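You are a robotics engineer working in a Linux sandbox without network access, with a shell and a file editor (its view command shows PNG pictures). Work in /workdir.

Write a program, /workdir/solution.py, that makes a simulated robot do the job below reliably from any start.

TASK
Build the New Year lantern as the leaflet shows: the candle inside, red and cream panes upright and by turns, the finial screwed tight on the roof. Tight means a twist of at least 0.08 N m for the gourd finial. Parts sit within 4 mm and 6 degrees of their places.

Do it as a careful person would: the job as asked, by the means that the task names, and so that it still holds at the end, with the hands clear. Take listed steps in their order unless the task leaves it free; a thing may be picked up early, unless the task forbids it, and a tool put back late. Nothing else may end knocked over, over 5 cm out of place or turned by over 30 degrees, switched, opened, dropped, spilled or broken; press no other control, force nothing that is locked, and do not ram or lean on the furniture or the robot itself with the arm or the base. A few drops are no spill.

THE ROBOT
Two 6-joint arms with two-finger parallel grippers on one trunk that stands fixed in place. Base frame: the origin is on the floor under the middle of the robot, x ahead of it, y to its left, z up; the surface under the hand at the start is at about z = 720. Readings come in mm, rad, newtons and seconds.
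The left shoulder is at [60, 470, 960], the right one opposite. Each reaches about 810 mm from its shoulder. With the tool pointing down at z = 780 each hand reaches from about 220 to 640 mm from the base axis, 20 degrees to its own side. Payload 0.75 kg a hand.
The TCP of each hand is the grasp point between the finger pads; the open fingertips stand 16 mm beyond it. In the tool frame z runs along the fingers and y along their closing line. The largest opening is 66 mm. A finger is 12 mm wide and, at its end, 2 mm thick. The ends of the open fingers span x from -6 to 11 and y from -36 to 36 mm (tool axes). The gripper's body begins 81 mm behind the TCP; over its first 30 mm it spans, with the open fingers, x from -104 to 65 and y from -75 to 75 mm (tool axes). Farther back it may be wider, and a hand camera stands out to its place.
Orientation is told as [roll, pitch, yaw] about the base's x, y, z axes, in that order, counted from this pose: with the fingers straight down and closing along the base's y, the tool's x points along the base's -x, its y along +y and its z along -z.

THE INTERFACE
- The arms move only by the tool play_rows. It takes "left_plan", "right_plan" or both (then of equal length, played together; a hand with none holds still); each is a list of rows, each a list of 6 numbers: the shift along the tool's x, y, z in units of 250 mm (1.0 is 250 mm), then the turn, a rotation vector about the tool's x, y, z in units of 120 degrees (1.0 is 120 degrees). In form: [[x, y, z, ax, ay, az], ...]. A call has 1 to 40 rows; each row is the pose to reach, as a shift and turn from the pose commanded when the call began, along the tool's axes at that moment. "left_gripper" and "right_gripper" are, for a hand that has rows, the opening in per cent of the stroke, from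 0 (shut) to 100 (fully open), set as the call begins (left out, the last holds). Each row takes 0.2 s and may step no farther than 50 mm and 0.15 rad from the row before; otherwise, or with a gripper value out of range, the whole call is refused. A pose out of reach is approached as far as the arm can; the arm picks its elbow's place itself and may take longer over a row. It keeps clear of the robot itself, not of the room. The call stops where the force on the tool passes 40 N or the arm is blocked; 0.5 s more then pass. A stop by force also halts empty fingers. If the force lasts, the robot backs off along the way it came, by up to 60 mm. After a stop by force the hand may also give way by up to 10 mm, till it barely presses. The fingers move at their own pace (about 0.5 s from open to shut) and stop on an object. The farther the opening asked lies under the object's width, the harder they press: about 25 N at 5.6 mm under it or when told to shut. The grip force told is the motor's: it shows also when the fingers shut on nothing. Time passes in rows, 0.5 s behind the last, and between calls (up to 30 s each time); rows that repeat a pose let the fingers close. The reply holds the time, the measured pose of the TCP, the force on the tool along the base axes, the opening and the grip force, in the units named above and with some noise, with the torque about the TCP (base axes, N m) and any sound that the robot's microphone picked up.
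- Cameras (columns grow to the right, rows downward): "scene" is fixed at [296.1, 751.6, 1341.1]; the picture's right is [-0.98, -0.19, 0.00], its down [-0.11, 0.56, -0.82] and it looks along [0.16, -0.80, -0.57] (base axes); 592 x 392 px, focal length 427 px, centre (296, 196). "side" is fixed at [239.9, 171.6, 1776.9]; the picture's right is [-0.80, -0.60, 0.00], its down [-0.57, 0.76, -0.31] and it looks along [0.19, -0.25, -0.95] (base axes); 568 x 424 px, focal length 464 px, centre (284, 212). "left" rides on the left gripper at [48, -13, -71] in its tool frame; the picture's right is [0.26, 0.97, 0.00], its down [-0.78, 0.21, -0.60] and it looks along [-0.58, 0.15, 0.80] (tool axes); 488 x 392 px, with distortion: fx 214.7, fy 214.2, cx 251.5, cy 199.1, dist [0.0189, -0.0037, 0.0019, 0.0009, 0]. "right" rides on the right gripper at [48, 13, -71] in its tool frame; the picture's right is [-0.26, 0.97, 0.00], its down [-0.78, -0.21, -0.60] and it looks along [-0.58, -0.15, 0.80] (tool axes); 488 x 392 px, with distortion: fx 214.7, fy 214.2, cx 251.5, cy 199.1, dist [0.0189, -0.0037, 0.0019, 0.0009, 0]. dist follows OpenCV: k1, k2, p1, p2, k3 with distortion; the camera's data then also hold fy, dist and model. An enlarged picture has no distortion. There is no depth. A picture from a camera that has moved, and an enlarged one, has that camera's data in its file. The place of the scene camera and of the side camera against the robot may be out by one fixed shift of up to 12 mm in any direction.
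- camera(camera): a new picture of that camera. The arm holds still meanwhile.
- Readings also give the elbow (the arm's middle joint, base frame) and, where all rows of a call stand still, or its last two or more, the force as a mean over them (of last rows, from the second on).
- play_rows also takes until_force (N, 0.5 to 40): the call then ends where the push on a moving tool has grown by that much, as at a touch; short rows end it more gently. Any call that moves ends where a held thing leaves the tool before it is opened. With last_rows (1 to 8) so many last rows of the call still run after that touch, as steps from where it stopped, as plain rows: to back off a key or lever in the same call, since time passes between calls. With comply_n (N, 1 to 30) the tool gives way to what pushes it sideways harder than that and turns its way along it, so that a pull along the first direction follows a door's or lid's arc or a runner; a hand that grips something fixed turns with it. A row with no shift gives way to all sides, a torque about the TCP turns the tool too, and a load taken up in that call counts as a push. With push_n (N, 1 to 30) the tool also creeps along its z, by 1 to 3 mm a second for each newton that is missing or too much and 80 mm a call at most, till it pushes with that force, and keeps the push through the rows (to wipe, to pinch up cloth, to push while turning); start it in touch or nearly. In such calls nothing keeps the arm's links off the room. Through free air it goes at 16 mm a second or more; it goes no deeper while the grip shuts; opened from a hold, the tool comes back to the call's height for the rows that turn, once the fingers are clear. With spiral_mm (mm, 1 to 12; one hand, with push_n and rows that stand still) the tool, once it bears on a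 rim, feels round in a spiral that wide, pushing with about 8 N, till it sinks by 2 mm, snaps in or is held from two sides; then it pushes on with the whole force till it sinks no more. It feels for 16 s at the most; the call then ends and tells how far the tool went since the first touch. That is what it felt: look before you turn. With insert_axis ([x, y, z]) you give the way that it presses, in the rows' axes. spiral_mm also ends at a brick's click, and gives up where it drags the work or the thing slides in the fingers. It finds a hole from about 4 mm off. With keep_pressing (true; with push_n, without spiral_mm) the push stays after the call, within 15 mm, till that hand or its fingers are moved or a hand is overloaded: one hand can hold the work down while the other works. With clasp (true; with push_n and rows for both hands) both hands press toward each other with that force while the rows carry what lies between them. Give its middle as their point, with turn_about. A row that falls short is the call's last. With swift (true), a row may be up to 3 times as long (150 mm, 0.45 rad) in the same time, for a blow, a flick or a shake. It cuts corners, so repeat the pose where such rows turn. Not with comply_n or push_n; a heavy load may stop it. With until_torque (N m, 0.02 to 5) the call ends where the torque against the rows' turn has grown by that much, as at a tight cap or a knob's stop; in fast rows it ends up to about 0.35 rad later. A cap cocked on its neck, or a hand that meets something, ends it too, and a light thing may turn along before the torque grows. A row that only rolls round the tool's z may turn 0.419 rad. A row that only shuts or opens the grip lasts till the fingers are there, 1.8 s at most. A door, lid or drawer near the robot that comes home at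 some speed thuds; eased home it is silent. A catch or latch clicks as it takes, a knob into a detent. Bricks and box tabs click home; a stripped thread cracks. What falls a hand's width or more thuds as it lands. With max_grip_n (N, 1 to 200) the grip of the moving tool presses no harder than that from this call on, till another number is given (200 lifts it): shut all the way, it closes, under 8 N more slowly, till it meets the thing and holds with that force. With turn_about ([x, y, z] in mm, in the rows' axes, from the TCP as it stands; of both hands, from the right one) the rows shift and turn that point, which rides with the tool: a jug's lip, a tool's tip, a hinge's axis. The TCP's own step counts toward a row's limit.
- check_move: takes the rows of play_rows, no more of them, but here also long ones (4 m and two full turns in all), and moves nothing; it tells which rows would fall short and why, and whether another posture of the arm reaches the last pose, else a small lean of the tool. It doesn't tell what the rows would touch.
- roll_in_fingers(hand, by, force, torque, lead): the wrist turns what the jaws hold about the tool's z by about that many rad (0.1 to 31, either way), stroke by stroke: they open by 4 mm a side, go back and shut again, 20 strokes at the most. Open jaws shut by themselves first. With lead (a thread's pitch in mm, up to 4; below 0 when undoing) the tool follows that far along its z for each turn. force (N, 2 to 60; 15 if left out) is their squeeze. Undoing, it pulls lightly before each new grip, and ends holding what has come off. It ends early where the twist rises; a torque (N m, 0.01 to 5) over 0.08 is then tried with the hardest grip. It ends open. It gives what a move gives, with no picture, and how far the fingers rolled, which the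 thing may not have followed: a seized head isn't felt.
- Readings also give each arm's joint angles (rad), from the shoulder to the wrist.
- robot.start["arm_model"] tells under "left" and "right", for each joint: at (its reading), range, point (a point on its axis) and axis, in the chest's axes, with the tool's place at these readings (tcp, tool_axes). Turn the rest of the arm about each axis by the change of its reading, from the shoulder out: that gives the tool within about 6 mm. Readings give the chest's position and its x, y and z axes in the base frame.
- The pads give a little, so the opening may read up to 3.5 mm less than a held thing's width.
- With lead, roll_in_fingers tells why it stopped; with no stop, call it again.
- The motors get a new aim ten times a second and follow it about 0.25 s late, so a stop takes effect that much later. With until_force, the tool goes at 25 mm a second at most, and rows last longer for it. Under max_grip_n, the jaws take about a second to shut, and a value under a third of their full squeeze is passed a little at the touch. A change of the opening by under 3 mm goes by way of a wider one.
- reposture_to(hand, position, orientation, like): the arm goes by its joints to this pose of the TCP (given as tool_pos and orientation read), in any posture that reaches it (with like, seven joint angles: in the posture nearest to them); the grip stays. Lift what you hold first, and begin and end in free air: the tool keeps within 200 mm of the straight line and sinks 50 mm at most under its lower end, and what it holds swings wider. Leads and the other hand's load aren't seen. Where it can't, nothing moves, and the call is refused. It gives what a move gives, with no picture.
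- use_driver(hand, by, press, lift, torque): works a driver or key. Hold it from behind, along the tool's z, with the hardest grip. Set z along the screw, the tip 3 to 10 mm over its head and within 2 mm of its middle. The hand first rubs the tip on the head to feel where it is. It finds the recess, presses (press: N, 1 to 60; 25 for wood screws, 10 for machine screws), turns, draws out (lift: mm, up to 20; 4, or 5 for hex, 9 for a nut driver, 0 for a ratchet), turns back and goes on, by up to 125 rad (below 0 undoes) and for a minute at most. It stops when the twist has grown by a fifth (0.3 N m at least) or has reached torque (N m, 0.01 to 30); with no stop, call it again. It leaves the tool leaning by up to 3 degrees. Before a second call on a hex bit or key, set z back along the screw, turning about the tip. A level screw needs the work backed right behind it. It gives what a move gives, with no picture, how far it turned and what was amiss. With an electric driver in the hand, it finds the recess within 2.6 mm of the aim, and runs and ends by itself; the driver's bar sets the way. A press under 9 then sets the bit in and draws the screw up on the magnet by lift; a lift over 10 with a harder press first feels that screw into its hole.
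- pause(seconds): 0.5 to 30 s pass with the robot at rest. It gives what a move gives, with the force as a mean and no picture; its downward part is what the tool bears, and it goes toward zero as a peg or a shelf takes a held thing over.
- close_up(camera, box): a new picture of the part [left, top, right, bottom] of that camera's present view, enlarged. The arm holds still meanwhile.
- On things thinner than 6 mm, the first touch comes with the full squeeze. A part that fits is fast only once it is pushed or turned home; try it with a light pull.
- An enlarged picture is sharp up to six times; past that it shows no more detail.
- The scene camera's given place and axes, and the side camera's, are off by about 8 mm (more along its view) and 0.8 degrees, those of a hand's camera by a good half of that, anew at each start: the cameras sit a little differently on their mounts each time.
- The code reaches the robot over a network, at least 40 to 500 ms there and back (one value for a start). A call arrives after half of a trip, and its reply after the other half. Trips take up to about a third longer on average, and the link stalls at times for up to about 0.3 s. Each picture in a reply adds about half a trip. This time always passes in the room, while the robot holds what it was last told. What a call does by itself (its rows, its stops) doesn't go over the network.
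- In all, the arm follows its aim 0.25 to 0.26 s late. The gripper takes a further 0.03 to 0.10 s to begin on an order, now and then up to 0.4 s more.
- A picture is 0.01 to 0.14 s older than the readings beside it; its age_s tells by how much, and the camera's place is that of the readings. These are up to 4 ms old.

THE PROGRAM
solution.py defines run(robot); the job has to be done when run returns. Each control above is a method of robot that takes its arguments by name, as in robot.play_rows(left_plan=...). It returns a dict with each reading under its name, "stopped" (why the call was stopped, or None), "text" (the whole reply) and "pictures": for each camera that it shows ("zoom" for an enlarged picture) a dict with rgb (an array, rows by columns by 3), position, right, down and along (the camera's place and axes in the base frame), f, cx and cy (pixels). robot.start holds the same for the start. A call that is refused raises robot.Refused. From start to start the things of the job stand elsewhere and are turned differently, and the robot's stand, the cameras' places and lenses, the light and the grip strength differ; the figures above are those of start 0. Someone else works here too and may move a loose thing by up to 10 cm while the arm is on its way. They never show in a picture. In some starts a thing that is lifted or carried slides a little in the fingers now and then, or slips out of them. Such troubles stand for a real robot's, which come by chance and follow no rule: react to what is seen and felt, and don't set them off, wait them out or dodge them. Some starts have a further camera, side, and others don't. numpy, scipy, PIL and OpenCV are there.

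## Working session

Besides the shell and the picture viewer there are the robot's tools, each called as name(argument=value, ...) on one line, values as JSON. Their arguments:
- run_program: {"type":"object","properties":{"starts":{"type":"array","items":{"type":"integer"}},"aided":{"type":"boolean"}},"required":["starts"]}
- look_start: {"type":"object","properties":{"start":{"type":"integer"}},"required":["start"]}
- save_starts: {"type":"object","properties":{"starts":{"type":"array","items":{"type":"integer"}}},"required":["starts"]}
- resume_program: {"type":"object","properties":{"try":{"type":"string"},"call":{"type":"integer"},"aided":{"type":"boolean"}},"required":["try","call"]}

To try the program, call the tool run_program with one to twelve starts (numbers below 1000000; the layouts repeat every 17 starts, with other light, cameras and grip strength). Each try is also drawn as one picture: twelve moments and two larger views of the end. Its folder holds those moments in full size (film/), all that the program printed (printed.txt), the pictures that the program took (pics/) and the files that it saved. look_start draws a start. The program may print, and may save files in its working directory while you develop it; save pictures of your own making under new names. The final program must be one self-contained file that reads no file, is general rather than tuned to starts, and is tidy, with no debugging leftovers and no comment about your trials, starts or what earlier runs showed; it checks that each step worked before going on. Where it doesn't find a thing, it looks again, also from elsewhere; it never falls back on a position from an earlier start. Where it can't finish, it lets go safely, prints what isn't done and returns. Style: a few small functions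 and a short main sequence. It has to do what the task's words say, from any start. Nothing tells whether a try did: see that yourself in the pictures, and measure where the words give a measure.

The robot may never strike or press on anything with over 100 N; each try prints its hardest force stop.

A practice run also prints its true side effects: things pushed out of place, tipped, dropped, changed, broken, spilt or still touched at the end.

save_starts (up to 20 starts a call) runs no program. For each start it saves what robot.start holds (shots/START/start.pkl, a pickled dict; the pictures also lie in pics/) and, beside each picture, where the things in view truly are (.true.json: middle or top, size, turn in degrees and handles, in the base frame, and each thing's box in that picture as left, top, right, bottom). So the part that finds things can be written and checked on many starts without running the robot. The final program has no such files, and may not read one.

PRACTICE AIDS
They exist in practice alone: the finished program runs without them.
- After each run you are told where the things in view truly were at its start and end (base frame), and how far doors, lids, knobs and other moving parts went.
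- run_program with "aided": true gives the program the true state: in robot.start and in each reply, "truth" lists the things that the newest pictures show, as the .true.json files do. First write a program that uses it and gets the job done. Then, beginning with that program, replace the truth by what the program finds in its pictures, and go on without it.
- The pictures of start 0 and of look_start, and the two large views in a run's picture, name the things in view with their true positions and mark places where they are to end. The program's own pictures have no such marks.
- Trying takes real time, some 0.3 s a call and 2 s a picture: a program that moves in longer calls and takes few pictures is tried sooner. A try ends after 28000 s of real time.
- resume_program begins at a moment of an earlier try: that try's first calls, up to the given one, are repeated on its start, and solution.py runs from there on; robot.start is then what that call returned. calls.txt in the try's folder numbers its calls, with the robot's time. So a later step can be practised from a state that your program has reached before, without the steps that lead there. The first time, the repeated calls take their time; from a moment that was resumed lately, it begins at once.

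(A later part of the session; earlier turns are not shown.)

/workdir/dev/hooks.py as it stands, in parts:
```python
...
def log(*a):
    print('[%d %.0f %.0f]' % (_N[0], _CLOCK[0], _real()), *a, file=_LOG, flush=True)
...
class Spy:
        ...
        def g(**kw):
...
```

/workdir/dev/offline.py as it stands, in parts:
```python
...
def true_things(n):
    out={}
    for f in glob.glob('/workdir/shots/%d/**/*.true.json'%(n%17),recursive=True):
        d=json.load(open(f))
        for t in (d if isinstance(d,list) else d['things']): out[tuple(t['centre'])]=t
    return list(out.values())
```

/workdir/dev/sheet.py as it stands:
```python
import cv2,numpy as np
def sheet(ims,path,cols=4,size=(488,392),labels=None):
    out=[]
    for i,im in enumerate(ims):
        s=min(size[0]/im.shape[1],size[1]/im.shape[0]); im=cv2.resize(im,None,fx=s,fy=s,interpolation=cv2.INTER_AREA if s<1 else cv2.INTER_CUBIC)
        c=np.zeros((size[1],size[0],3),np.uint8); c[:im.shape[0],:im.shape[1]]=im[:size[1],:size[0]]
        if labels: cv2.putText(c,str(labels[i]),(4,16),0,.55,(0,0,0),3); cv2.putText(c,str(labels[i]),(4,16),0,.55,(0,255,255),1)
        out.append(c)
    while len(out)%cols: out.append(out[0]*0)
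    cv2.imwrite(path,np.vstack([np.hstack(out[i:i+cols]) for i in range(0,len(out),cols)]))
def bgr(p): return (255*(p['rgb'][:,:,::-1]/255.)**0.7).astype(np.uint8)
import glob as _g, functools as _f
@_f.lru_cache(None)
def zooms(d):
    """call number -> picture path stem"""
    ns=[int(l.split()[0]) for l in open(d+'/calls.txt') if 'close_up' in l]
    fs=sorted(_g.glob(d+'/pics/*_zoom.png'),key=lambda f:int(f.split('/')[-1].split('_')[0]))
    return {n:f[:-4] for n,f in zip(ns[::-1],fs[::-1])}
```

View /workdir/tmp/ov.png

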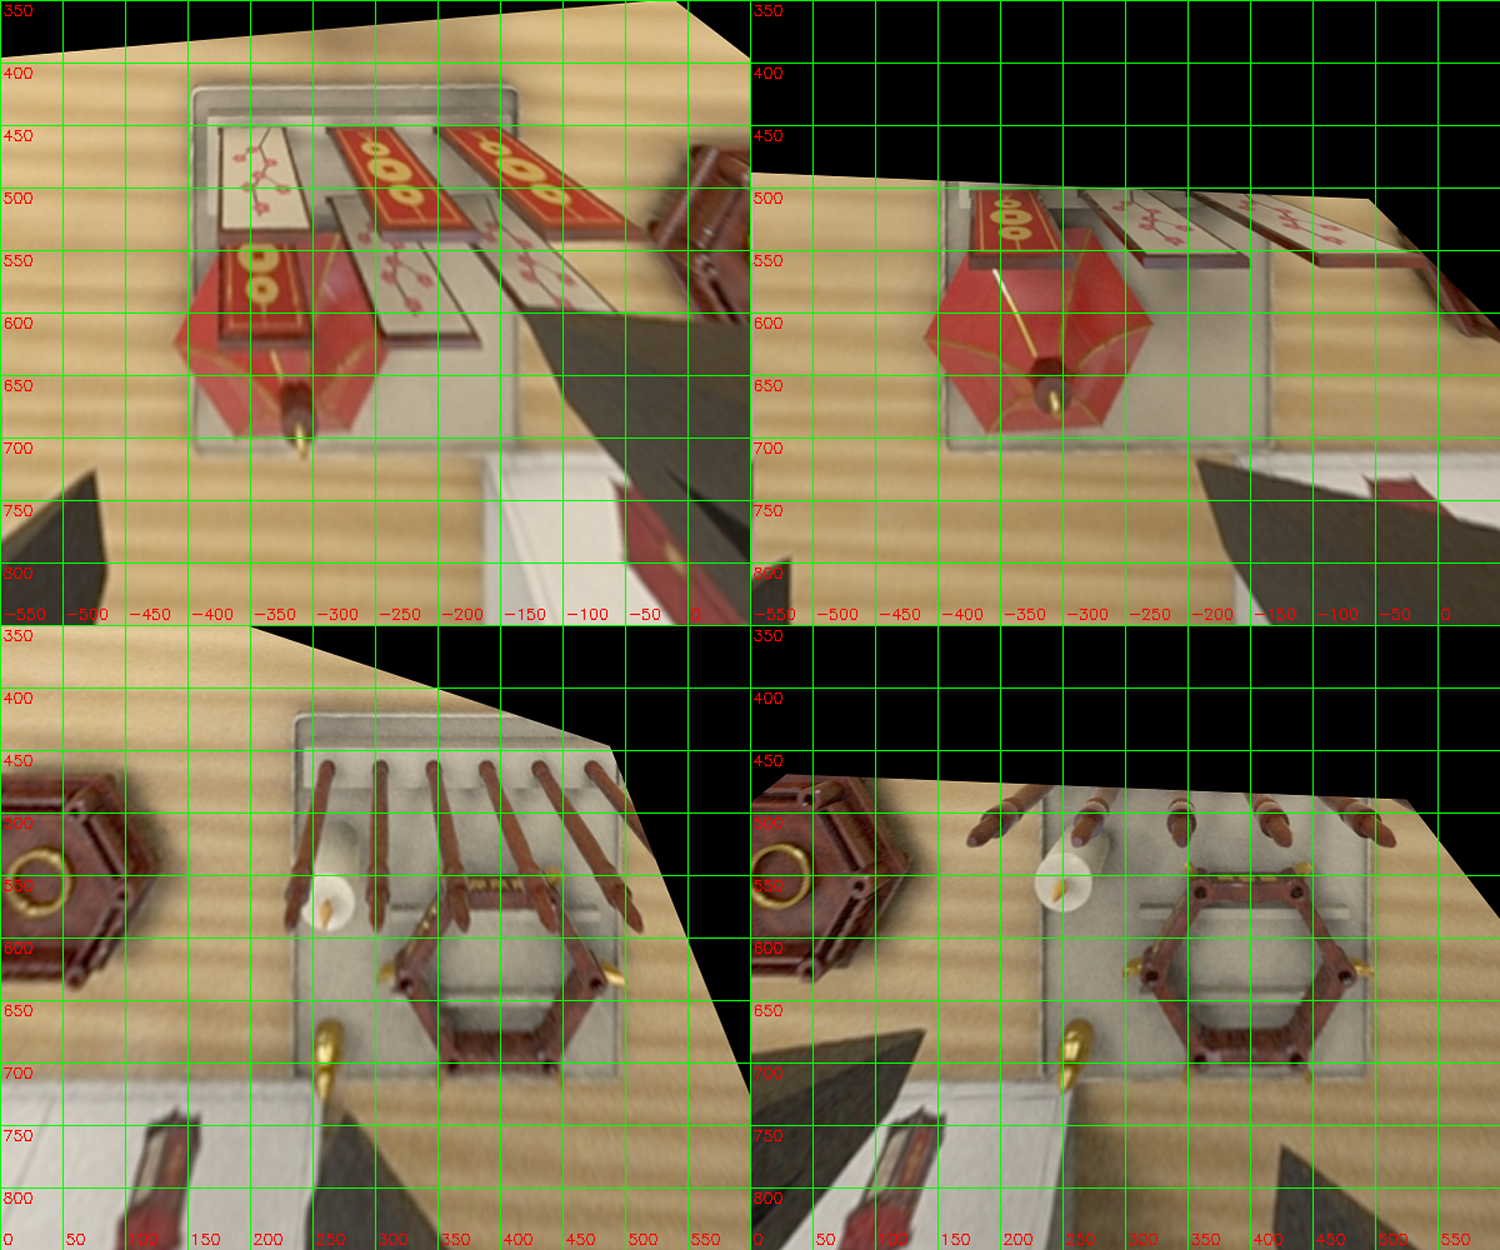

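```bash
cd /workdir; grep "confirm post.*True" runs/019_start1/log.txt | cut -c1-120; grep -n "^\[11[0-9] \|^\[12[0-4] " runs/019_start1/log.txt | cut -c1-170 | head -24; python3 - <<'E'
exec(open('/workdir/dev/offline.py').read())
for n in range(17):
    T=true_things(n); g=lambda k:[[int(v) for v in t['centre'][:2]] for t in T if k in t['name']]
    print(n,'base',g('base'),'candle',g('candle'),'crown',g('crown'),'roof',g('roof'),'fin',g('finial'),'posts',sorted(g('post'))[::5])
E
for s in 1 2 3 4 5 6 7 8 9 11 13 14; do python3 - <<E
import re,numpy as np
P=[(m[0],np.array(m[1].split(),float)) for m in re.findall(r'confirm (\w+ ?\w*) \[.*\] True [\d.]+ \[(.*)\]',open('/workdir/runs/019_start$s/log.txt').read().split('STEP draw')[0])]
print($s,[(a[0],a[1].round()) for i,a in enumerate(P) for b in P[:i] if np.linalg.norm(a[1]-b[1])<25])
E
done
```

```text
[36 62 132]   confirm post [440. 465. 726.] True 0.77 [439.57 465.04 728.81]
[37 62 134]   confirm post [440. 425. 726.] True 0.77 [439.34 425.56 728.27]
[39 62 138]   confirm post [460. 390. 726.] True 0.56 [438.94 386.2  728.31]
[44 66 150]   confirm post [467.5 352.5 726. ] True 0.50 [438.24 346.43 728.72]
[47 69 159]   confirm post [442.5 267.5 726. ] True 0.83 [439.64 268.2  727.48]
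[48 69 161]   confirm post [417.5 285.  726. ] True 0.52 [431.13 274.44 727.19]
[122 199 418]   confirm post [440.  307.5 726. ] True 0.86 [440.72 307.47 727.6 ]
165:[110 181 379]     measure l base0 score 0.80 amount 81 f 358 moved [ 0.  -0.1  0.2] [-0. -0. -0.] sd [0.4 0.4 0.6] [0.2 0.2 0.2]
166:[110 181 379]     measure l post7 score 0.82 amount 168 f 358 moved [-0.1  0.  -0. ] [-0.  0.  0.] sd [0.4 0.3 0.4] [0.2 0.2 0.9]
167:[111 181 382]     measure r base0 score 0.77 amount 1697 f 472 moved [0.1 0.1 0.1] [-0.  0. -0.] sd [0.4 0.6 0.7] [0.1 0.1 0.1]
168:[111 181 382]     measure r post7 score 0.85 amount 192 f 472 moved [-0.3 -0.4  0.3] [-0.   0.1  0.1] sd [0.4 0.8 0.6] [0.2 0.2 0.9]
169:[111 181 382]    steer l base0 True before [0.5 0.8 1.7] [ 0.1 -0.1  0.2] after [-0.4  0.8  1.7] [ 0.1 -0.   0.3]
170:[111 181 382]   steered True
171:[112 184 386]      move l 6 by [  1.  17.  12.  -3. -30.   5.] miss [ 0.4  4.9  1.6  0.6 -2.4 -2.4]
172:[113 186 390]      move l 4 by [ -0.   8.   9.   1. -21.  -1.] miss [ 0.1 -0.5 -0.9  1.2  1.7  1. ]
173:[113 186 390]   pressed True [0.2 0.3 0.5] [ 0.1 -0.  -0.1] force [-1.5, 3.6, -2.6]
174:[113 186 390]   release at [0.2 0.3 0.5] [ 0.1 -0.  -0.1]
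175:[114 187 393]   grip l 25 width 25.2 force 0.1 moved [ 0.3 -0.3 -0.3] [ 0.2  0.1 -0.1]
176:[115 190 396]      move l 10 by [ -0. -60. -88. -11. 148.  16.] miss [-0.6 -1.   0.1  3.6 -2.7 -3.9]
177:[116 190 398]     measure l base0 score 0.75 amount 66 f 594 moved [-0.2  0.2 -0.1] [0. 0. 0.] sd [0.6 0.6 0.7] [0.2 0.2 0.3]
178:[116 190 398]     measure l post7 score 0.70 amount 147 f 594 moved [-0.3  0.2  1.6] [-0.  -0.3  0. ] sd [0.8 0.8 1.2] [1.5 1.5 0.7]
179:[117 190 400]     measure r base0 score 0.77 amount 1637 f 520 moved [ 0.1  0.1 -0. ] [-0.  0. -0.] sd [0.5 0.7 0.7] [0.1 0.1 0.2]
180:[117 190 400]     measure r post7 score 0.82 amount 210 f 520 moved [-0.3 -0.5 -0.1] [0.  0.3 0. ] sd [0.6 0.8 0.9] [0.2 0.3 0.7]
181:[117 190 400]   left True [-0.2  0.1  0.7] [ 0. -0.  0.] middle [-0.25  0.03  0.73]
182:[117 190 400] FITTED post7 at [ 316.4  -117.01  813.37] in host [ 34.87 -60.45  21.73] off 0.2 lean 0.1
183:[117 190 400]       TRUE lantern post [321.0, -120.0, 813.0] yaw -120.0 tilt 0 [741.0, 885.0]
184:[117 190 400]       TRUE lantern base [286.0, -59.0, 739.0] yaw -120.0 tilt 0 [720.0, 758.0]
185:[117 190 400] STATE saved 117
186:[117 190 400] FIT post6
187:[117 190 400]   plan l post6 cost 0.31 tilt 25 q [-0.47  0.42  1.91 -0.07  0.37  0.11]
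188:[118 195 407]   travel l [439. 270. 908.] err [-0.6 -0.3 -0.9] [-0.1 -0.2 -0.2] q [-0.47  0.3   1.84 -0.05  0.52  0.07] cpu 0.1
0 base [[535, -50]] candle [[520, 170]] crown [[605, 295]] roof [[616, -365]] fin [] posts [[450, 165], [450, 365]]
1 base [[535, 50]] candle [[520, 270]] crown [[605, 395]] roof [[642, -331]] fin [] posts [[450, 265], [450, 465]]
2 base [[535, 0]] candle [[520, 220]] crown [[605, 345]] roof [[626, -337]] fin [] posts [[450, 215], [450, 415]]
3 base [[535, -50]] candle [[520, 170]] crown [[605, 295]] roof [[638, -375]] fin [] posts [[450, 165], [450, 365]]
4 base [[535, 50]] candle [[520, 270]] crown [[710, 403]] roof [[642, -327]] fin [] posts [[450, 265], [450, 465]]
5 base [[334, 12]] candle [[520, 220]] crown [[605, 345]] roof [[623, -354]] fin [] posts [[450, 215], [450, 415]]
6 base [[535, -50]] candle [[520, 170]] crown [[674, 359]] roof [[616, -365]] fin [] posts [[450, 165], [450, 365]]
7 base [[339, 9]] candle [[520, 220]] crown [[664, 374]] roof [[638, -346]] fin [] posts [[450, 215], [450, 415]]
8 base [[535, 50]] candle [[520, 270]] crown [[605, 395]] roof [[603, -321]] fin [] posts [[450, 265], [450, 465]]
9 base [[350, 5]] candle [[520, 220]] crown [[605, 345]] roof [[616, -315]] fin [] posts [[450, 215], [450, 415]]
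10 base [[535, 50]] candle [[520, 270]] crown [[605, 395]] roof [[643, -300]] fin [] posts [[450, 265], [450, 465]]
11 base [[535, -50]] candle [[520, 170]] crown [[605, 295]] roof [[616, -365]] fin [] posts [[450, 165], [450, 365]]
12 base [[535, -50]] candle [[520, 170]] crown [[605, 295]] roof [[616, -365]] fin [] posts [[450, 165], [450, 365]]
13 base [[535, 0]] candle [[520, 220]] crown [[605, 345]] roof [[641, -328]] fin [] posts [[450, 215], [450, 415]]
14 base [[348, -32]] candle [[520, 170]] crown [[688, 334]] roof [[616, -365]] fin [] posts [[450, 165], [450, 365]]
15 base [[535, -50]] candle [[520, 170]] crown [[689, 323]] roof [[616, -365]] fin [] posts [[450, 165], [450, 365]]
16 base [[343, -11]] candle [[520, 270]] crown [[605, 395]] roof [[627, -307]] fin [] posts [[450, 265], [450, 465]]
1 [('cream pane', array([ 484., -260.,  723.])), ('post', array([431., 274., 727.]))]
2 []
3 []
4 [('cream pane', array([ 496., -274.,  722.]))]
5 []
6 []
7 []
8 [('cream pane', array([ 494., -268.,  722.])), ('post', array([453., 423., 726.]))]
9 []
11 [('cream pane', array([ 446., -457.,  722.]))]
13 []
14 []
```

```bash
cd /workdir && wc -l src/*.py dev/*.py && cat src/a_geometry.py src/b_parts.py
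```

```text
   191 src/a_geometry.py
   112 src/b_parts.py
   151 src/c_vision.py
    86 src/d_world.py
   213 src/e_arm.py
   183 src/f_look.py
   101 src/g_moves.py
   355 src/h_job.py
     4 dev/build.py
    29 dev/bundle.py
    40 dev/core.py
    13 dev/drift.py
     2 dev/ed.py
   160 dev/hooks.py
    72 dev/lib0.py
    11 dev/misses.py
     9 dev/moves.py
    32 dev/offline.py
    16 dev/ov.py
    14 dev/parts.py
    51 dev/pm.py
    26 dev/replay.py
    18 dev/sheet.py
    58 dev/t_plan.py
    44 dev/t_search.py
   165 dev/vis.py
    12 dev/x_main.py
    32 dev/x_motion.py
    42 dev/x_res.py
    18 dev/x_rows.py
    17 dev/x_survey.py
  2277 total
"""Builds the New Year lantern: candle, posts, red panes, cream panes, crown, roof, finial.

Every part has a wire model that is fitted to enlarged pictures. One Kalman filter holds the
places of the parts together with the errors of the arms and cameras, so each picture both
finds a part and calibrates the hand that looks at it. Lengths are in mm, angles in rad.
"""
from collections import namedtuple
from functools import cached_property, lru_cache

import cv2
import numpy as np
from scipy.spatial import ConvexHull
from scipy.spatial.transform import Rotation

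TABLE = 720.0
DEG = np.pi / 180
SIXTH = np.pi / 3
X, Y, Z = np.eye(3)


class Trouble(Exception):
    """A step did not work."""


class Slipped(Trouble):
    """The held thing has left the fingers."""


# ---------------------------------------------------------------- poses

def spin(vector):
    return cv2.Rodrigues(np.asarray(vector, float))[0]


def rotvec(R):
    return Rotation.from_matrix(R).as_rotvec()


def pose(place=(0, 0, 0), R=np.eye(3)):
    T = np.eye(4)
    T[:3, :3], T[:3, 3] = R, place
    return T


def turned(angle, axis=Z):
    return pose(R=spin(angle * axis))


def inv(T):
    return pose(-T[:3, :3].T @ T[:3, 3], T[:3, :3].T)


def apply(T, points):
    return np.asarray(points, float) @ T[:3, :3].T + T[:3, 3]


def nudge(step):
    return pose(step[:3], spin(step[3:]))


def between(A, B):
    """The shift and turn that lead from pose A to pose B, in A's axes."""
    D = inv(A) @ B
    return np.r_[D[:3, 3], rotvec(D[:3, :3])]


def adjoint(T):
    R = T[:3, :3]
    return np.block([[R, np.cross(T[:3, 3], R.T).T], [np.zeros((3, 3)), R]])


def raised(T, height):
    return pose(height * Z) @ T


def unit(v):
    return v / (np.linalg.norm(v, axis=-1, keepdims=True) + 1e-12)


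def length(v):
    return float(np.linalg.norm(v))


def heading(v):
    return float(np.arctan2(v[1], v[0]))


def wrap(angle, period=2 * np.pi):
    return (angle + period / 2) % period - period / 2


def lean(T):
    return float(np.arccos(np.clip(T[2, 2], -1, 1)))


# ---------------------------------------------------------------- wire models

def circle(radius, z, n=32, at=(0, 0)):
    a = np.arange(n) * 2 * np.pi / n
    radius *= 1 + 0.65 * (1 - np.cos(np.pi / n)) * (n > 6)
    return np.c_[at[0] + radius * np.cos(a), at[1] + radius * np.sin(a), np.full(n, float(z))]


def lathe(profile, n=32, at=(0, 0)):
    return np.vstack([circle(r, z, n, at) for r, z in profile])


def block(xs, ys, zs):
    return np.array([[x, y, z] for x in xs for y in ys for z in zs], float)


class Shape:
    """Convex solids, which hide what lies behind them, and sample points on their edges.

    A row holds a point, its edge's direction, the normals of the two faces that meet there,
    whether it shows as a crease, the sign of the step in brightness across it, and a weight.
    """

    def __init__(self, step=2.5):
        self.step, self.solids, self.wires, self.rows = step, [], [], np.zeros((0, 15))

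    def line(self, a, b, n1, n2, crease=True, sign=0, weight=1.0):
        a, b = np.asarray(a, float), np.asarray(b, float)
        n = max(1, round(length(b - a) / self.step))
        rest = np.r_[unit(b - a), n1, n2, crease, sign, weight * length(b - a) / n / self.step]
        points = a + (np.arange(n)[:, None] + 0.5) / n * (b - a)
        self.rows = np.vstack([self.rows, np.c_[points, np.tile(rest, (n, 1))]])

    def solid(self, points, keep=lambda a, b: True, **style):
        hull = ConvexHull(points)
        middle = points.mean(0)
        radius = np.linalg.norm(points - middle, axis=1).max()
        self.solids.append((np.unique(hull.equations.round(5), axis=0), middle, radius))
        for i, (corners, neighbours) in enumerate(zip(hull.simplices, hull.neighbors)):
            for k, j in enumerate(neighbours):
                n1, n2 = hull.equations[i, :3], hull.equations[j, :3]
                a, b = points[np.delete(corners, k)]
                if j > i and n1 @ n2 < 0.9999:
                    self.wires.append(np.linspace(a, b, 2 + int(length(b - a) / 6)))
                    if keep and keep(a, b):
                        self.line(a, b, n1, n2, n1 @ n2 < 0.8, **style)

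    def mark(self, points, normal=Z, **style):
        """A closed line drawn on a face, anticlockwise; sign 1 is brighter within."""
        for a, b in zip(points, np.roll(points, -1, 0)):
            self.line(a, b, normal, normal, **style)

    @cached_property
    def cloud(self):
        """Points some 6 mm apart on all edges."""
        points = np.vstack(self.wires)
        return points[np.unique(np.round(points / 6), axis=0, return_index=True)[1]]

    @cached_property
    def ball(self):
        middle = (self.cloud.min(0) + self.cloud.max(0)) / 2
        return middle, np.linalg.norm(self.cloud - middle, axis=1).max() + 4

    def hides(self, points, eye, grow=0.0):
        hidden, rays = np.zeros(len(points), bool), eye - points
        ways = unit(rays)

        def passing(middle, radius):
            arm = middle - points
            return (arm * arm).sum(1) - (arm * ways).sum(1) ** 2 < (radius + 2 * grow + 1) ** 2

        for planes, middle, radius in self.solids if passing(*self.ball).any() else ():
            near = np.flatnonzero(passing(middle, radius) & ~hidden)
            rate = rays[near] @ planes[:, :3].T + 1e-12
            t = -(points[near] @ planes[:, :3].T + planes[:, 3] - grow) / rate
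            enter, leave = np.where(rate < 0, t, 0).max(1), np.where(rate >= 0, t, 1).min(1)
            hidden[near] = np.maximum(enter, 0) < np.minimum(leave, 1)
        return hidden

    def gap(self, other, T, far=40.0):
        """About how far the other shape, at pose T in this one's axes, keeps from it; far at most."""
        gap = far
        if length(apply(T, other.ball[0]) - self.ball[0]) < self.ball[1] + other.ball[1] + far:
            for shape, points in (self, apply(T, other.cloud)), (other, apply(inv(T), self.cloud)):
                for planes, middle, radius in shape.solids:
                    near = points[((points - middle) ** 2).sum(1) < (radius + far) ** 2]
                    gap = (near @ planes[:, :3].T + planes[:, 3]).max(1).min(initial=gap)
        return gap


def above(z):
    return lambda a, b: max(a[2], b[2]) > z


def upright(a, b):
    return abs(a[2] - b[2]) > 0.01


# ---------------------------------------------------------------- the parts and the gripper

SOCKET = 70.0          # from the lantern's axis to a post
SLOT = 60.62           # from the lantern's axis to a pane
PAD = np.array([3.0, 0, 10])   # the middle of the finger pads in the tool's axes


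def base_shape():
    s = Shape()
    s.solid(lathe([(86, 13.6), (86, 19.4)], 6))
    for k in range(6):
        corner, side = turned(k * SIXTH), turned((k + 0.5) * SIXTH)
        s.solid(apply(corner, lathe([(8.34, 19.4), (8.34, 38)], 24, (SOCKET, 0))), above(20))
        s.mark(apply(corner, circle(4.11, 38, 16, (SOCKET, 0))), sign=-1, weight=2)
        for wall in (SLOT - 6.89, SLOT + 3.89):
            s.solid(apply(side, block([wall, wall + 3], [-25.1, 25.1], [19.4, 34.44])),
                    lambda a, b: min(a[2], b[2]) > 20, weight=0.5)
    s.mark(circle(23.22, 26.8), sign=1)
    s.mark(circle(19.75, 26.8), sign=-1)
    return s


def candle_shape():
    s = Shape(2)
    s.solid(lathe([(19, 0), (19, 52.5)]))
    s.solid(lathe([(1.8, 52.5), (4.65, 59.2), (0.6, 73)], 12), upright, weight=2)
    return s


def post_shape():
    s = Shape(2)
    for end in pose(), pose((0, 0, 144), spin(np.pi * X)):
        for profile in [(1.9, 0), (3.76, 4.5), (3.76, 17)], [(6.2, 17), (6.2, 25), (5, 27)]:
            level = apply(end, profile[0][1] * Z)[2]
            s.solid(apply(end, lathe(profile, 16)), lambda a, b: upright(a, b) or abs(a[2] - level) < 0.01)
        s.solid(apply(end, lathe([(5, 27), (6.14, 30), (5.42, 33)], 16)), upright)
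    s.solid(lathe([(5.42, 33), (5.42, 111)], 16), upright, weight=0.6)
    return s


def pane_shape(coins):
    s = Shape()
    s.solid(block([-2.5, 2.5], [-24.85, 24.85], [0, 124]))
    for face in (turned(way) @ pose((2.5, 0, 0), np.c_[Y, Z, X]) for way in (0, np.pi)):
        frames = [(21.6, 16, 120, 1)] + [(18.65, 20.4, 116.8, 1), (17.6, 21.5, 115.7, -1)] * coins
        for y, low, high, sign in frames:
            corners = [[-y, low, 0], [y, low, 0], [y, high, 0], [-y, high, 0]]
            s.mark(apply(face, corners), face[:3, 2], sign=sign, weight=0.6 if coins else 1)
        for radius, z in [(8.7, 95), (12.5, 71.5), (8.7, 48.1)] * coins:
            s.mark(apply(face, circle(radius, 0, 24, (0, z))), face[:3, 2], sign=1)
    return s


def crown_shape():
    s = Shape()
    for k in range(6):
        corner, side = turned(k * SIXTH), turned((k + 0.5) * SIXTH)
        s.solid(apply(corner, lathe([(9.2, 0), (9.2, 18)], 24, (SOCKET, 0))))
        s.mark(apply(corner, circle(5, 18, 16, (SOCKET, 0))), sign=-1, weight=2)
        tab = np.vstack([block([78], [-2.7, 2.7], [3, 12.4]), block([92.2], [-2.7, 2.7], [7.3, 16.7])])
        s.solid(apply(corner, tab), weight=0.4)
        s.solid(apply(side, block([SLOT - 5.9, SLOT + 5.9], [-29, 29], [1.3, 17.8])), lambda a, b: length(a - b) > 20)
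    return s


def roof_shape():
    s = Shape()
    tiers = [(88, 13), (57.5, 22.8), (34.7, 35.1), (14, 54.8)]
    s.solid(lathe([(60, 0), (60, 13)], 6), None)
    s.mark(circle(*tiers[0], 6))
    for low, high in zip(tiers, tiers[1:]):
        s.solid(lathe([low, high], 6), None)
        for k in range(6):
            for way in -1, 1:
                rib = apply(turned(k * SIXTH), [[r, 0.77 * way, z + 1] for r, z in (low, high)])
                s.line(*rib[::way], Z, Z, sign=1, weight=0.5)
    s.solid(lathe([(11.7, 54.8), (11.7, 68.6)], 24), above(56), weight=2)
    s.solid(lathe([(3, 68.6), (3, 80), (2, 81)], 12), above(70), weight=2)
    return s


def finial_shape():
    s = Shape(1.5)
    s.solid(lathe([(12.3, 0), (12.3, 17.7), (6.3, 24.7)], 24))
    s.solid(lathe([(6.3, 24.7), (8.1, 31.5), (1.5, 37.5)], 16), upright)
    return s


@lru_cache(None)
def gripper_shape(opening, camera_side=0):
    """The hand in the tool's axes; with a camera_side (1 or -1), the camera's case too."""
    s = Shape(2)
    for way in -1, 1:
        def finger(points):
            return (points + [0, opening / 2, 0]) * [1, way, 1]
        wedge = np.vstack([block([-1.8, 8.2], [-0.1, 1.55], [15.45]), block([-22.2, 18.6], [5.75, 27], [-39.4])])
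        s.solid(finger(wedge), above(0), sign=-1)
        knuckle = [block([-22, 22], [6, 28], [-39.4]), block([-27, 33], [7, 30], [-47, -66]), block([-24, 24], [9, 40], [-95])]
        s.solid(finger(np.vstack(knuckle)), None)
    s.solid(np.vstack([block([-26, 22], [-75, 75], [-81, -105]), block([-35, 30], [-25, 25], [-81, -215])]), None)
    s.solid(block([-104, -35], [-23, 23], [-88, -132]), None)
    if camera_side:
        s.solid(block([30, 65], [2 * camera_side, 26 * camera_side], [-68, -94]), None)
    return s


def solid_shape(points):
    s = Shape()
    s.solid(points, None)
    return s
```

```bash
cd /workdir && cat src/e_arm.py src/g_moves.py
```

```text
# ---------------------------------------------------------------- the arms

UPPER, FORE, HAND = 305.9, 300.0, 200.0
DOWN = turned(np.pi, Y)


def forward(q):
    """The tool's pose in the shoulder's axes, and each joint's axis and a point on it."""
    R, point, axes, points = np.eye(3), np.zeros(3), [], []
    for angle, axis, link in zip(q, (Z, Y, Y, Z, Y, Z), (0, UPPER, FORE, 0, HAND, 0)):
        axes.append(R @ axis)
        points.append(point)
        R = R @ spin(angle * axis)
        point = point + link * R[:, 2]
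    return pose(point, R), np.array(axes), np.array(points)


def inverse(T):
    """The joint angles, elbow up, for a tool pose in the shoulder's axes."""
    wrist = T[:3, 3] - HAND * T[:3, 2]
    bend = np.arccos(np.clip((wrist @ wrist - UPPER ** 2 - FORE ** 2) / (2 * UPPER * FORE), -1, 1))
    rise = np.arctan2(length(wrist[:2]), wrist[2]) - np.arctan2(FORE * np.sin(bend), UPPER + FORE * np.cos(bend))
    M = (spin(heading(wrist) * Z) @ spin((rise + bend) * Y)).T @ T[:3, :3]
    way = 1 if M[0, 2] >= 0 else -1
    return np.array([heading(wrist), rise, bend, np.arctan2(way * M[1, 2], way * M[0, 2]),
                     way * np.arccos(np.clip(M[2, 2], -1, 1)), np.arctan2(way * M[2, 1], -way * M[2, 0])])


def strain(q):
    """0 for an easy posture, growing toward the limits of the joints, infinite beyond them."""
    if not (0.25 < q[2] < 2.6 and abs(q[3]) < 1.3 and 0.15 < q[4] < 2.08 and abs(q[5]) < 2.7):
        return np.inf
    return 4 * max(0.85 - q[2], 0) + 10 * max(0.5 - q[2], 0) + 2 * max(0.5 - q[4], 0) + 0.2 * abs(q[3]) + 0.2 * abs(q[5])


def eased(n):
    t = np.arange(1, n + 1) / n
    return t * t * (3 - 2 * t)


class Links:
    """The arm from shoulder to tool, with the errors of its joints: offsets, and sag under its weight."""

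    def __init__(self, known, stand):
        self.stand, self.slot = stand, known.enrol(self, 12)
        self.errors, self.read = np.zeros(12), np.zeros(6)
        known.P[self.slot, self.slot] = np.diag(np.repeat([0.03, 0.008], 6) ** 2)

    def absorb(self, step):
        self.errors += step

    @staticmethod
    def load(q):
        T, axes, points = forward(q)
        return -np.cross(axes, apply(T, -130 * Z) - points)[:, 2] / [400, 400, 300, 70, 70, 70]

    def true(self, read):
        return read + self.errors[:6] + self.errors[6:] * self.load(read)

    def reading(self, q):
        return q - self.errors[:6] - self.errors[6:] * self.load(q - self.errors[:6])

    def locate(self):
        (S, J), (T, axes, points) = self.stand.locate(), forward(self.true(self.read))
        joints = np.vstack([(np.cross(axes, T[:3, 3] - points) @ T[:3, :3]).T, (axes @ T[:3, :3]).T])
        J = adjoint(inv(T)) @ J
        J[:, self.slot] = np.c_[joints, joints * self.load(self.read)]
        return S @ T, J

    @property
    def pose(self):
        return self.stand.pose @ forward(self.true(self.read))[0]


class Arm:
    """Brings the true tool to a pose, leading each soft joint by what its friction holds it back."""
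    SLOP = doubt(0.45, 0.12)
    HEAVY = np.array([0, 1, 1, 0, 0, 0])
    SAG, PLAY = np.array([[0, 20.2, 7.2, 3.3, 3.3, 0], [2.3, 16.5, 6.5, 2.6, 3.5, 2.5]]) / 1e3

    def __init__(self, robot, known, side):
        self.robot, self.known, self.side, self.held = robot, known, side, None
        self.sign = 1 if side == 'left' else -1
        self.shoulder = pose(robot.start['chest position'] + np.array(robot.start['arm_model'][side]['point'][1]))
        self.links = Links(known, Frame(known, None, self.shoulder, doubt(1.0, 0.2)))
        self.hand = Frame(known, self.links, pose(), self.SLOP)
        self.take(robot.start)
        self.mount = inv(self.told) @ View(robot.start['pictures'][side], side).told
        self.camera = Frame(known, self.hand, self.mount, doubt(4.0, 0.5))
        self.sag, self.play, self.command = self.SAG, self.PLAY, self.told

    def take(self, reply):
        self.reply, self.width = reply, reply[self.side + '_grip_width']
        turn = Rotation.from_euler('xyz', reply[self.side + '_orientation']).as_matrix()
        self.note(pose(reply[self.side + '_tool_pos'], turn) @ DOWN)

    def note(self, told):
        """Takes in the tool's pose as read; the slop wanders the more, the farther the tool has gone."""
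        before, self.told = self.links.pose, told
        self.links.read = inverse(inv(self.shoulder) @ told)
        gone = between(before, self.links.pose)
        keep = np.exp(-(length(gone[:3]) + 200 * length(gone[3:])) / 250)
        self.hand.T = nudge(keep * between(pose(), self.hand.T))
        self.known.P[self.hand.slot] *= keep
        self.known.P[:, self.hand.slot] *= keep
        self.hand.blur(self.SLOP * np.sqrt(1 - keep ** 2))

    @property
    def pose(self):
        return self.hand.pose

    def joints(self, T):
        return inverse(inv(self.links.stand.T) @ T @ inv(self.hand.T))

    def tool(self, q):
        return self.links.stand.T @ forward(q)[0] @ self.hand.T

    def radial(self, point, tilt=0.0, turn=0.0):
        """The tool at a point, its fingers leaning away from the shoulder by tilt."""
        return pose(point) @ turned(heading(point - self.shoulder[:3, 3]) + turn) @ turned(np.pi - tilt, Y)

    def shape(self, opening=None, case=True):
        return gripper_shape(round(self.width if opening is None else opening), -self.sign * case)

    def anchor(self):
        """Makes the commanded pose known again, which rows count from."""
        self.command = self.shoulder @ forward(self.links.read - self.sag * Links.load(self.links.read))[0]
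        angles = Rotation.from_matrix((self.command @ inv(DOWN))[:3, :3]).as_euler('xyz')
        self.take(self.robot.reposture_to(hand=self.side, position=self.command[:3, 3].tolist(), orientation=angles.tolist(),
                                          like=list(self.reply[self.side + '_joint angles'])))

    def send(self, commands, opening=None, **options):
        """Plays commanded poses as rows; tells why the robot stopped, if it did."""
        steps, last = [], self.command
        for T in commands:
            gone = between(last, T)
            n = 1 + int(max(length(gone[:3]) / 46, length(gone[3:]) / 0.14))
            steps += [last @ nudge(gone * (i + 1) / n) for i in range(n)]
            last = T
        if opening is not None:
            options[self.side + '_gripper'] = float(np.clip(opening / 0.66, 0, 100))
        while steps:
            rows = [between(self.command, T) for T in steps[:40]]
            rows = rows[:next((i for i, row in enumerate(rows) if length(row[3:]) > 2.8), 40)]
            plan = (np.array(rows) / np.repeat([250, 120 * DEG], 3)).tolist()
            before = self.width
            self.take(self.robot.play_rows(**{self.side + '_plan': plan}, **options))
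            stopped = self.reply['stopped']
            self.command, steps = self.told if stopped else steps[len(rows) - 1], steps[len(rows):]
            if self.held and (self.width < min(before, self.held.kind.width) * 0.6 - 1 or 'left the tool' in (stopped or '')):
                raise Slipped('the %s slipped out' % self.held.kind.name)
            if stopped:
                return stopped

    def follow(self, path, opening=None, free=True, **options):
        """Goes through these true joint angles, one a row. In free air it learns the joints' lag.

        A joint is led while it moves and let go at the end, or it would creep on.
        """
        last, way, commands = self.links.read, np.zeros(6), []
        for q in path:
            q, load = self.links.reading(q), Links.load(q)
            moving = np.abs(q - last) > 5e-4
            way, last = np.where(moving, np.sign(q - last), way), np.where(moving, q, last)
            rest = q - self.sag * load
            commands.append(rest + way * self.play * np.where(self.HEAVY, load, 1))
        commands += [commands[-1], rest]
        stopped = self.send([self.shoulder @ forward(q)[0] for q in commands], opening, **options)
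        if free and not stopped:
            miss = 0.1 * np.clip(self.links.read - q, -0.005, 0.005) * abs(way) * self.HEAVY
            self.sag = np.clip(self.sag + miss, 0.7 * self.SAG, 1.3 * self.SAG)
            self.play = np.clip(self.play - way * miss, 0.7 * self.PLAY, 1.3 * self.PLAY)
        return stopped

    def line(self, A, B, step=25.0):
        gone = between(A, B)
        n = 2 + int(1.5 * max(length(gone[:3]), 300 * length(gone[3:])) / step)
        return [self.joints(A @ nudge(gone * t)) for t in eased(n)]

    def arc(self, A, B, step=40.0):
        a, b = self.joints(A), self.joints(B)
        n = 2 + int(1.5 * np.abs((b - a) * [550, 550, 400, 250, 300, 300]).max() / step)
        return [a + (b - a) * t for t in eased(n)]

    def glide(self, T, step=10.0, **options):
        return self.follow(self.line(self.pose, T, step), **options)

    def roll(self, angle, step=0.4, **options):
        """Turns the wrist alone."""
        turns = np.linspace(0, angle, 2 + int(abs(angle) / step))[1:]
        plan = np.outer(turns / (120 * DEG), [0, 0, 0, 0, 0, 1]).tolist()
        self.take(self.robot.play_rows(**{self.side + '_plan': plan}, **options))
        self.command = self.command @ turned(angle)
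        if self.reply['stopped']:
            self.anchor()

    def twist(self, steps):
        """Rolls on in small steps; gives the mean torque read after them."""
        readings = []
        for _ in range(steps):
            self.roll(0.04)
            readings.append(self.reply[self.side + '_wrist_torque'][2])
        return np.mean(readings)

    def grip(self, opening, **options):
        return self.send([self.command] * 3, opening, **options)

    def picture(self, box=(0, 0, 488, 392)):
        view = View(self.robot.close_up(camera=self.side, box=[int(v) for v in box])['pictures']['zoom'], self.camera)
        self.note(view.told @ inv(self.mount))
        return view


# ---------------------------------------------------------------- getting about

LIMB = solid_shape(lathe([(40, -20), (40, FORE)], 8))
TRUNK = solid_shape(block([40, 165], [-420, 420], [TABLE, 835]))


class Cell(Scene):
    """Moves the arms so that they keep clear of the things and of each other."""

    def bodies(self, arm, T, opening=None):
        q = arm.joints(T)
        forearm = arm.links.stand.T @ pose(forward(q)[2][2], spin(q[0] * Z) @ spin((q[1] + q[2]) * Y))
        return [(arm.shape(opening), T), (LIMB, forearm)]

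    def clearance(self, arm, T, opening=None, ignore=None, loaded=False):
        other = self.other(arm)
        own = self.bodies(arm, T, opening) + ([(arm.held.shape, T @ arm.held.T)] if loaded and arm.held else [])
        rest = [(t.shape, t.pose, 0) for t in self.things if t.found and t is not arm.held and t is not ignore]
        rest += [(shape, P, 15) for shape, P in self.bodies(other, other.pose) + [(TRUNK, pose())]]
        gap = min(shape.gap(obstacle, inv(S) @ P) - margin for shape, S in own for obstacle, P, margin in rest)
        if loaded:
            gap = min([gap] + [apply(S, shape.cloud)[:, 2].min() - TABLE - 20 for shape, S in own])
        return gap

    def choose(self, arm, poses, rise=0.0, opening=None, ignore=None, room=15.0, extra=None):
        """The cost and index of the easiest of these tool poses that keeps clear, also when raised."""
        costs = [max(strain(arm.joints(T)), strain(arm.joints(raised(T, rise)))) for T in poses]
        costs, best = np.array(costs) + (0 if extra is None else extra), (np.inf, None)
        for i in np.argsort(costs):
            if costs[i] >= best[0]:
                break
            gap = self.clearance(arm, poses[i], opening, ignore)
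            cost = costs[i] + 1.5 * max(1 - gap / room, 0)
            if gap > room / 8 and cost < best[0]:
                best = cost, i
        return best

    def home(self, arm):
        return arm.radial(np.array([300, 380 * arm.sign, 1030.0]), 25 * DEG)

    def routes(self, arm, A, B):
        top, home = max(A[2, 3], B[2, 3]), self.home(arm)
        yield arm.arc(A, B)
        for via in [], [home]:
            for rise in 0, 35, 70, 110, 160:
                vias = [raised(A, top + rise - A[2, 3])] + via + [raised(B, top + rise - B[2, 3])]
                for k in 0, -1:
                    while strain(arm.joints(vias[k])) > 2.0 and vias[k][2, 3] > (A, B)[k][2, 3] + 10:
                        vias[k] = raised(vias[k], -10)
                legs = [arm.arc(a, b) for a, b in zip(vias, vias[1:])]
                yield arm.line(A, vias[0]) + sum(legs, []) + arm.line(vias[-1], B)

    def route(self, arm, B, opening):
        """The first route to B that has room, or the roomiest."""
        A, best = arm.pose, (-np.inf, None)
        wide = max(arm.width, opening or 0)
        wanted = min(14, *(self.clearance(arm, T, wide, loaded=True) - 3 for T in (A, B)))
        for path in self.routes(arm, A, B):
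            gap, last = np.inf, A
            for T in (arm.tool(q) for q in path):
                gone = between(last, T)
                if gap > best[0] and length(gone[:3]) + 150 * length(gone[3:]) > 15:
                    gap, last = min(gap, self.clearance(arm, T, wide, loaded=True)), T
            best = max(best, (gap, path), key=lambda route: route[0])
            if gap >= wanted:
                break
        if best[0] < min(wanted, 2):
            raise Trouble('no free way for the %s arm' % arm.side)
        return best[1]

    def travel(self, arm, B, opening=None):
        """Goes to B through free air; after a stop it rises a little and sets out anew."""
        for _ in range(3):
            stopped = arm.follow(self.route(arm, B, opening), opening)
            if arm.held:
                self.loosen(arm, 2)
            if not stopped:
                return
            arm.anchor()
            arm.glide(raised(arm.pose, 25))
        raise Trouble('the %s arm was stopped on its way' % arm.side)

    def loosen(self, arm, amount):
        """Allows for a held thing having slid in the fingers."""
        arm.held.blur(amount * doubt([1.0, 0.12, 1.0], [0.25, 1.5, 0.4]), pose(PAD))

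    def vantage(self, arm, point, distance, tilt=30, turn=0):
        """The tool's pose that shows a point just beyond the fingertips; angles in degrees."""
        T = arm.radial(point, tilt * DEG, turn * DEG)
        return T @ pose(-apply(arm.camera.T, distance * unit(np.array([0, -0.45, 1]))))

    def view(self, arm, point, distance, tilt=30, turn=0, room=30.0):
        """Goes to look at a point, as nearly as it can from this distance and direction."""
        ways = [(d, t, a) for d in (0, 30, 60, 100) for t in (0, -12, 12, 24) for a in (0, -20, 20, -40, 40)]
        poses = [self.vantage(arm, point, distance + d, tilt + t, turn + a) for d, t, a in ways]
        _, i = self.choose(arm, poses, 0, 66, room=room, extra=np.abs(ways) @ [0.006, 0.015, 0.01])
        if i is None:
            raise Trouble('no place to look from')
        self.travel(arm, poses[i], None if arm.held else 66)
```

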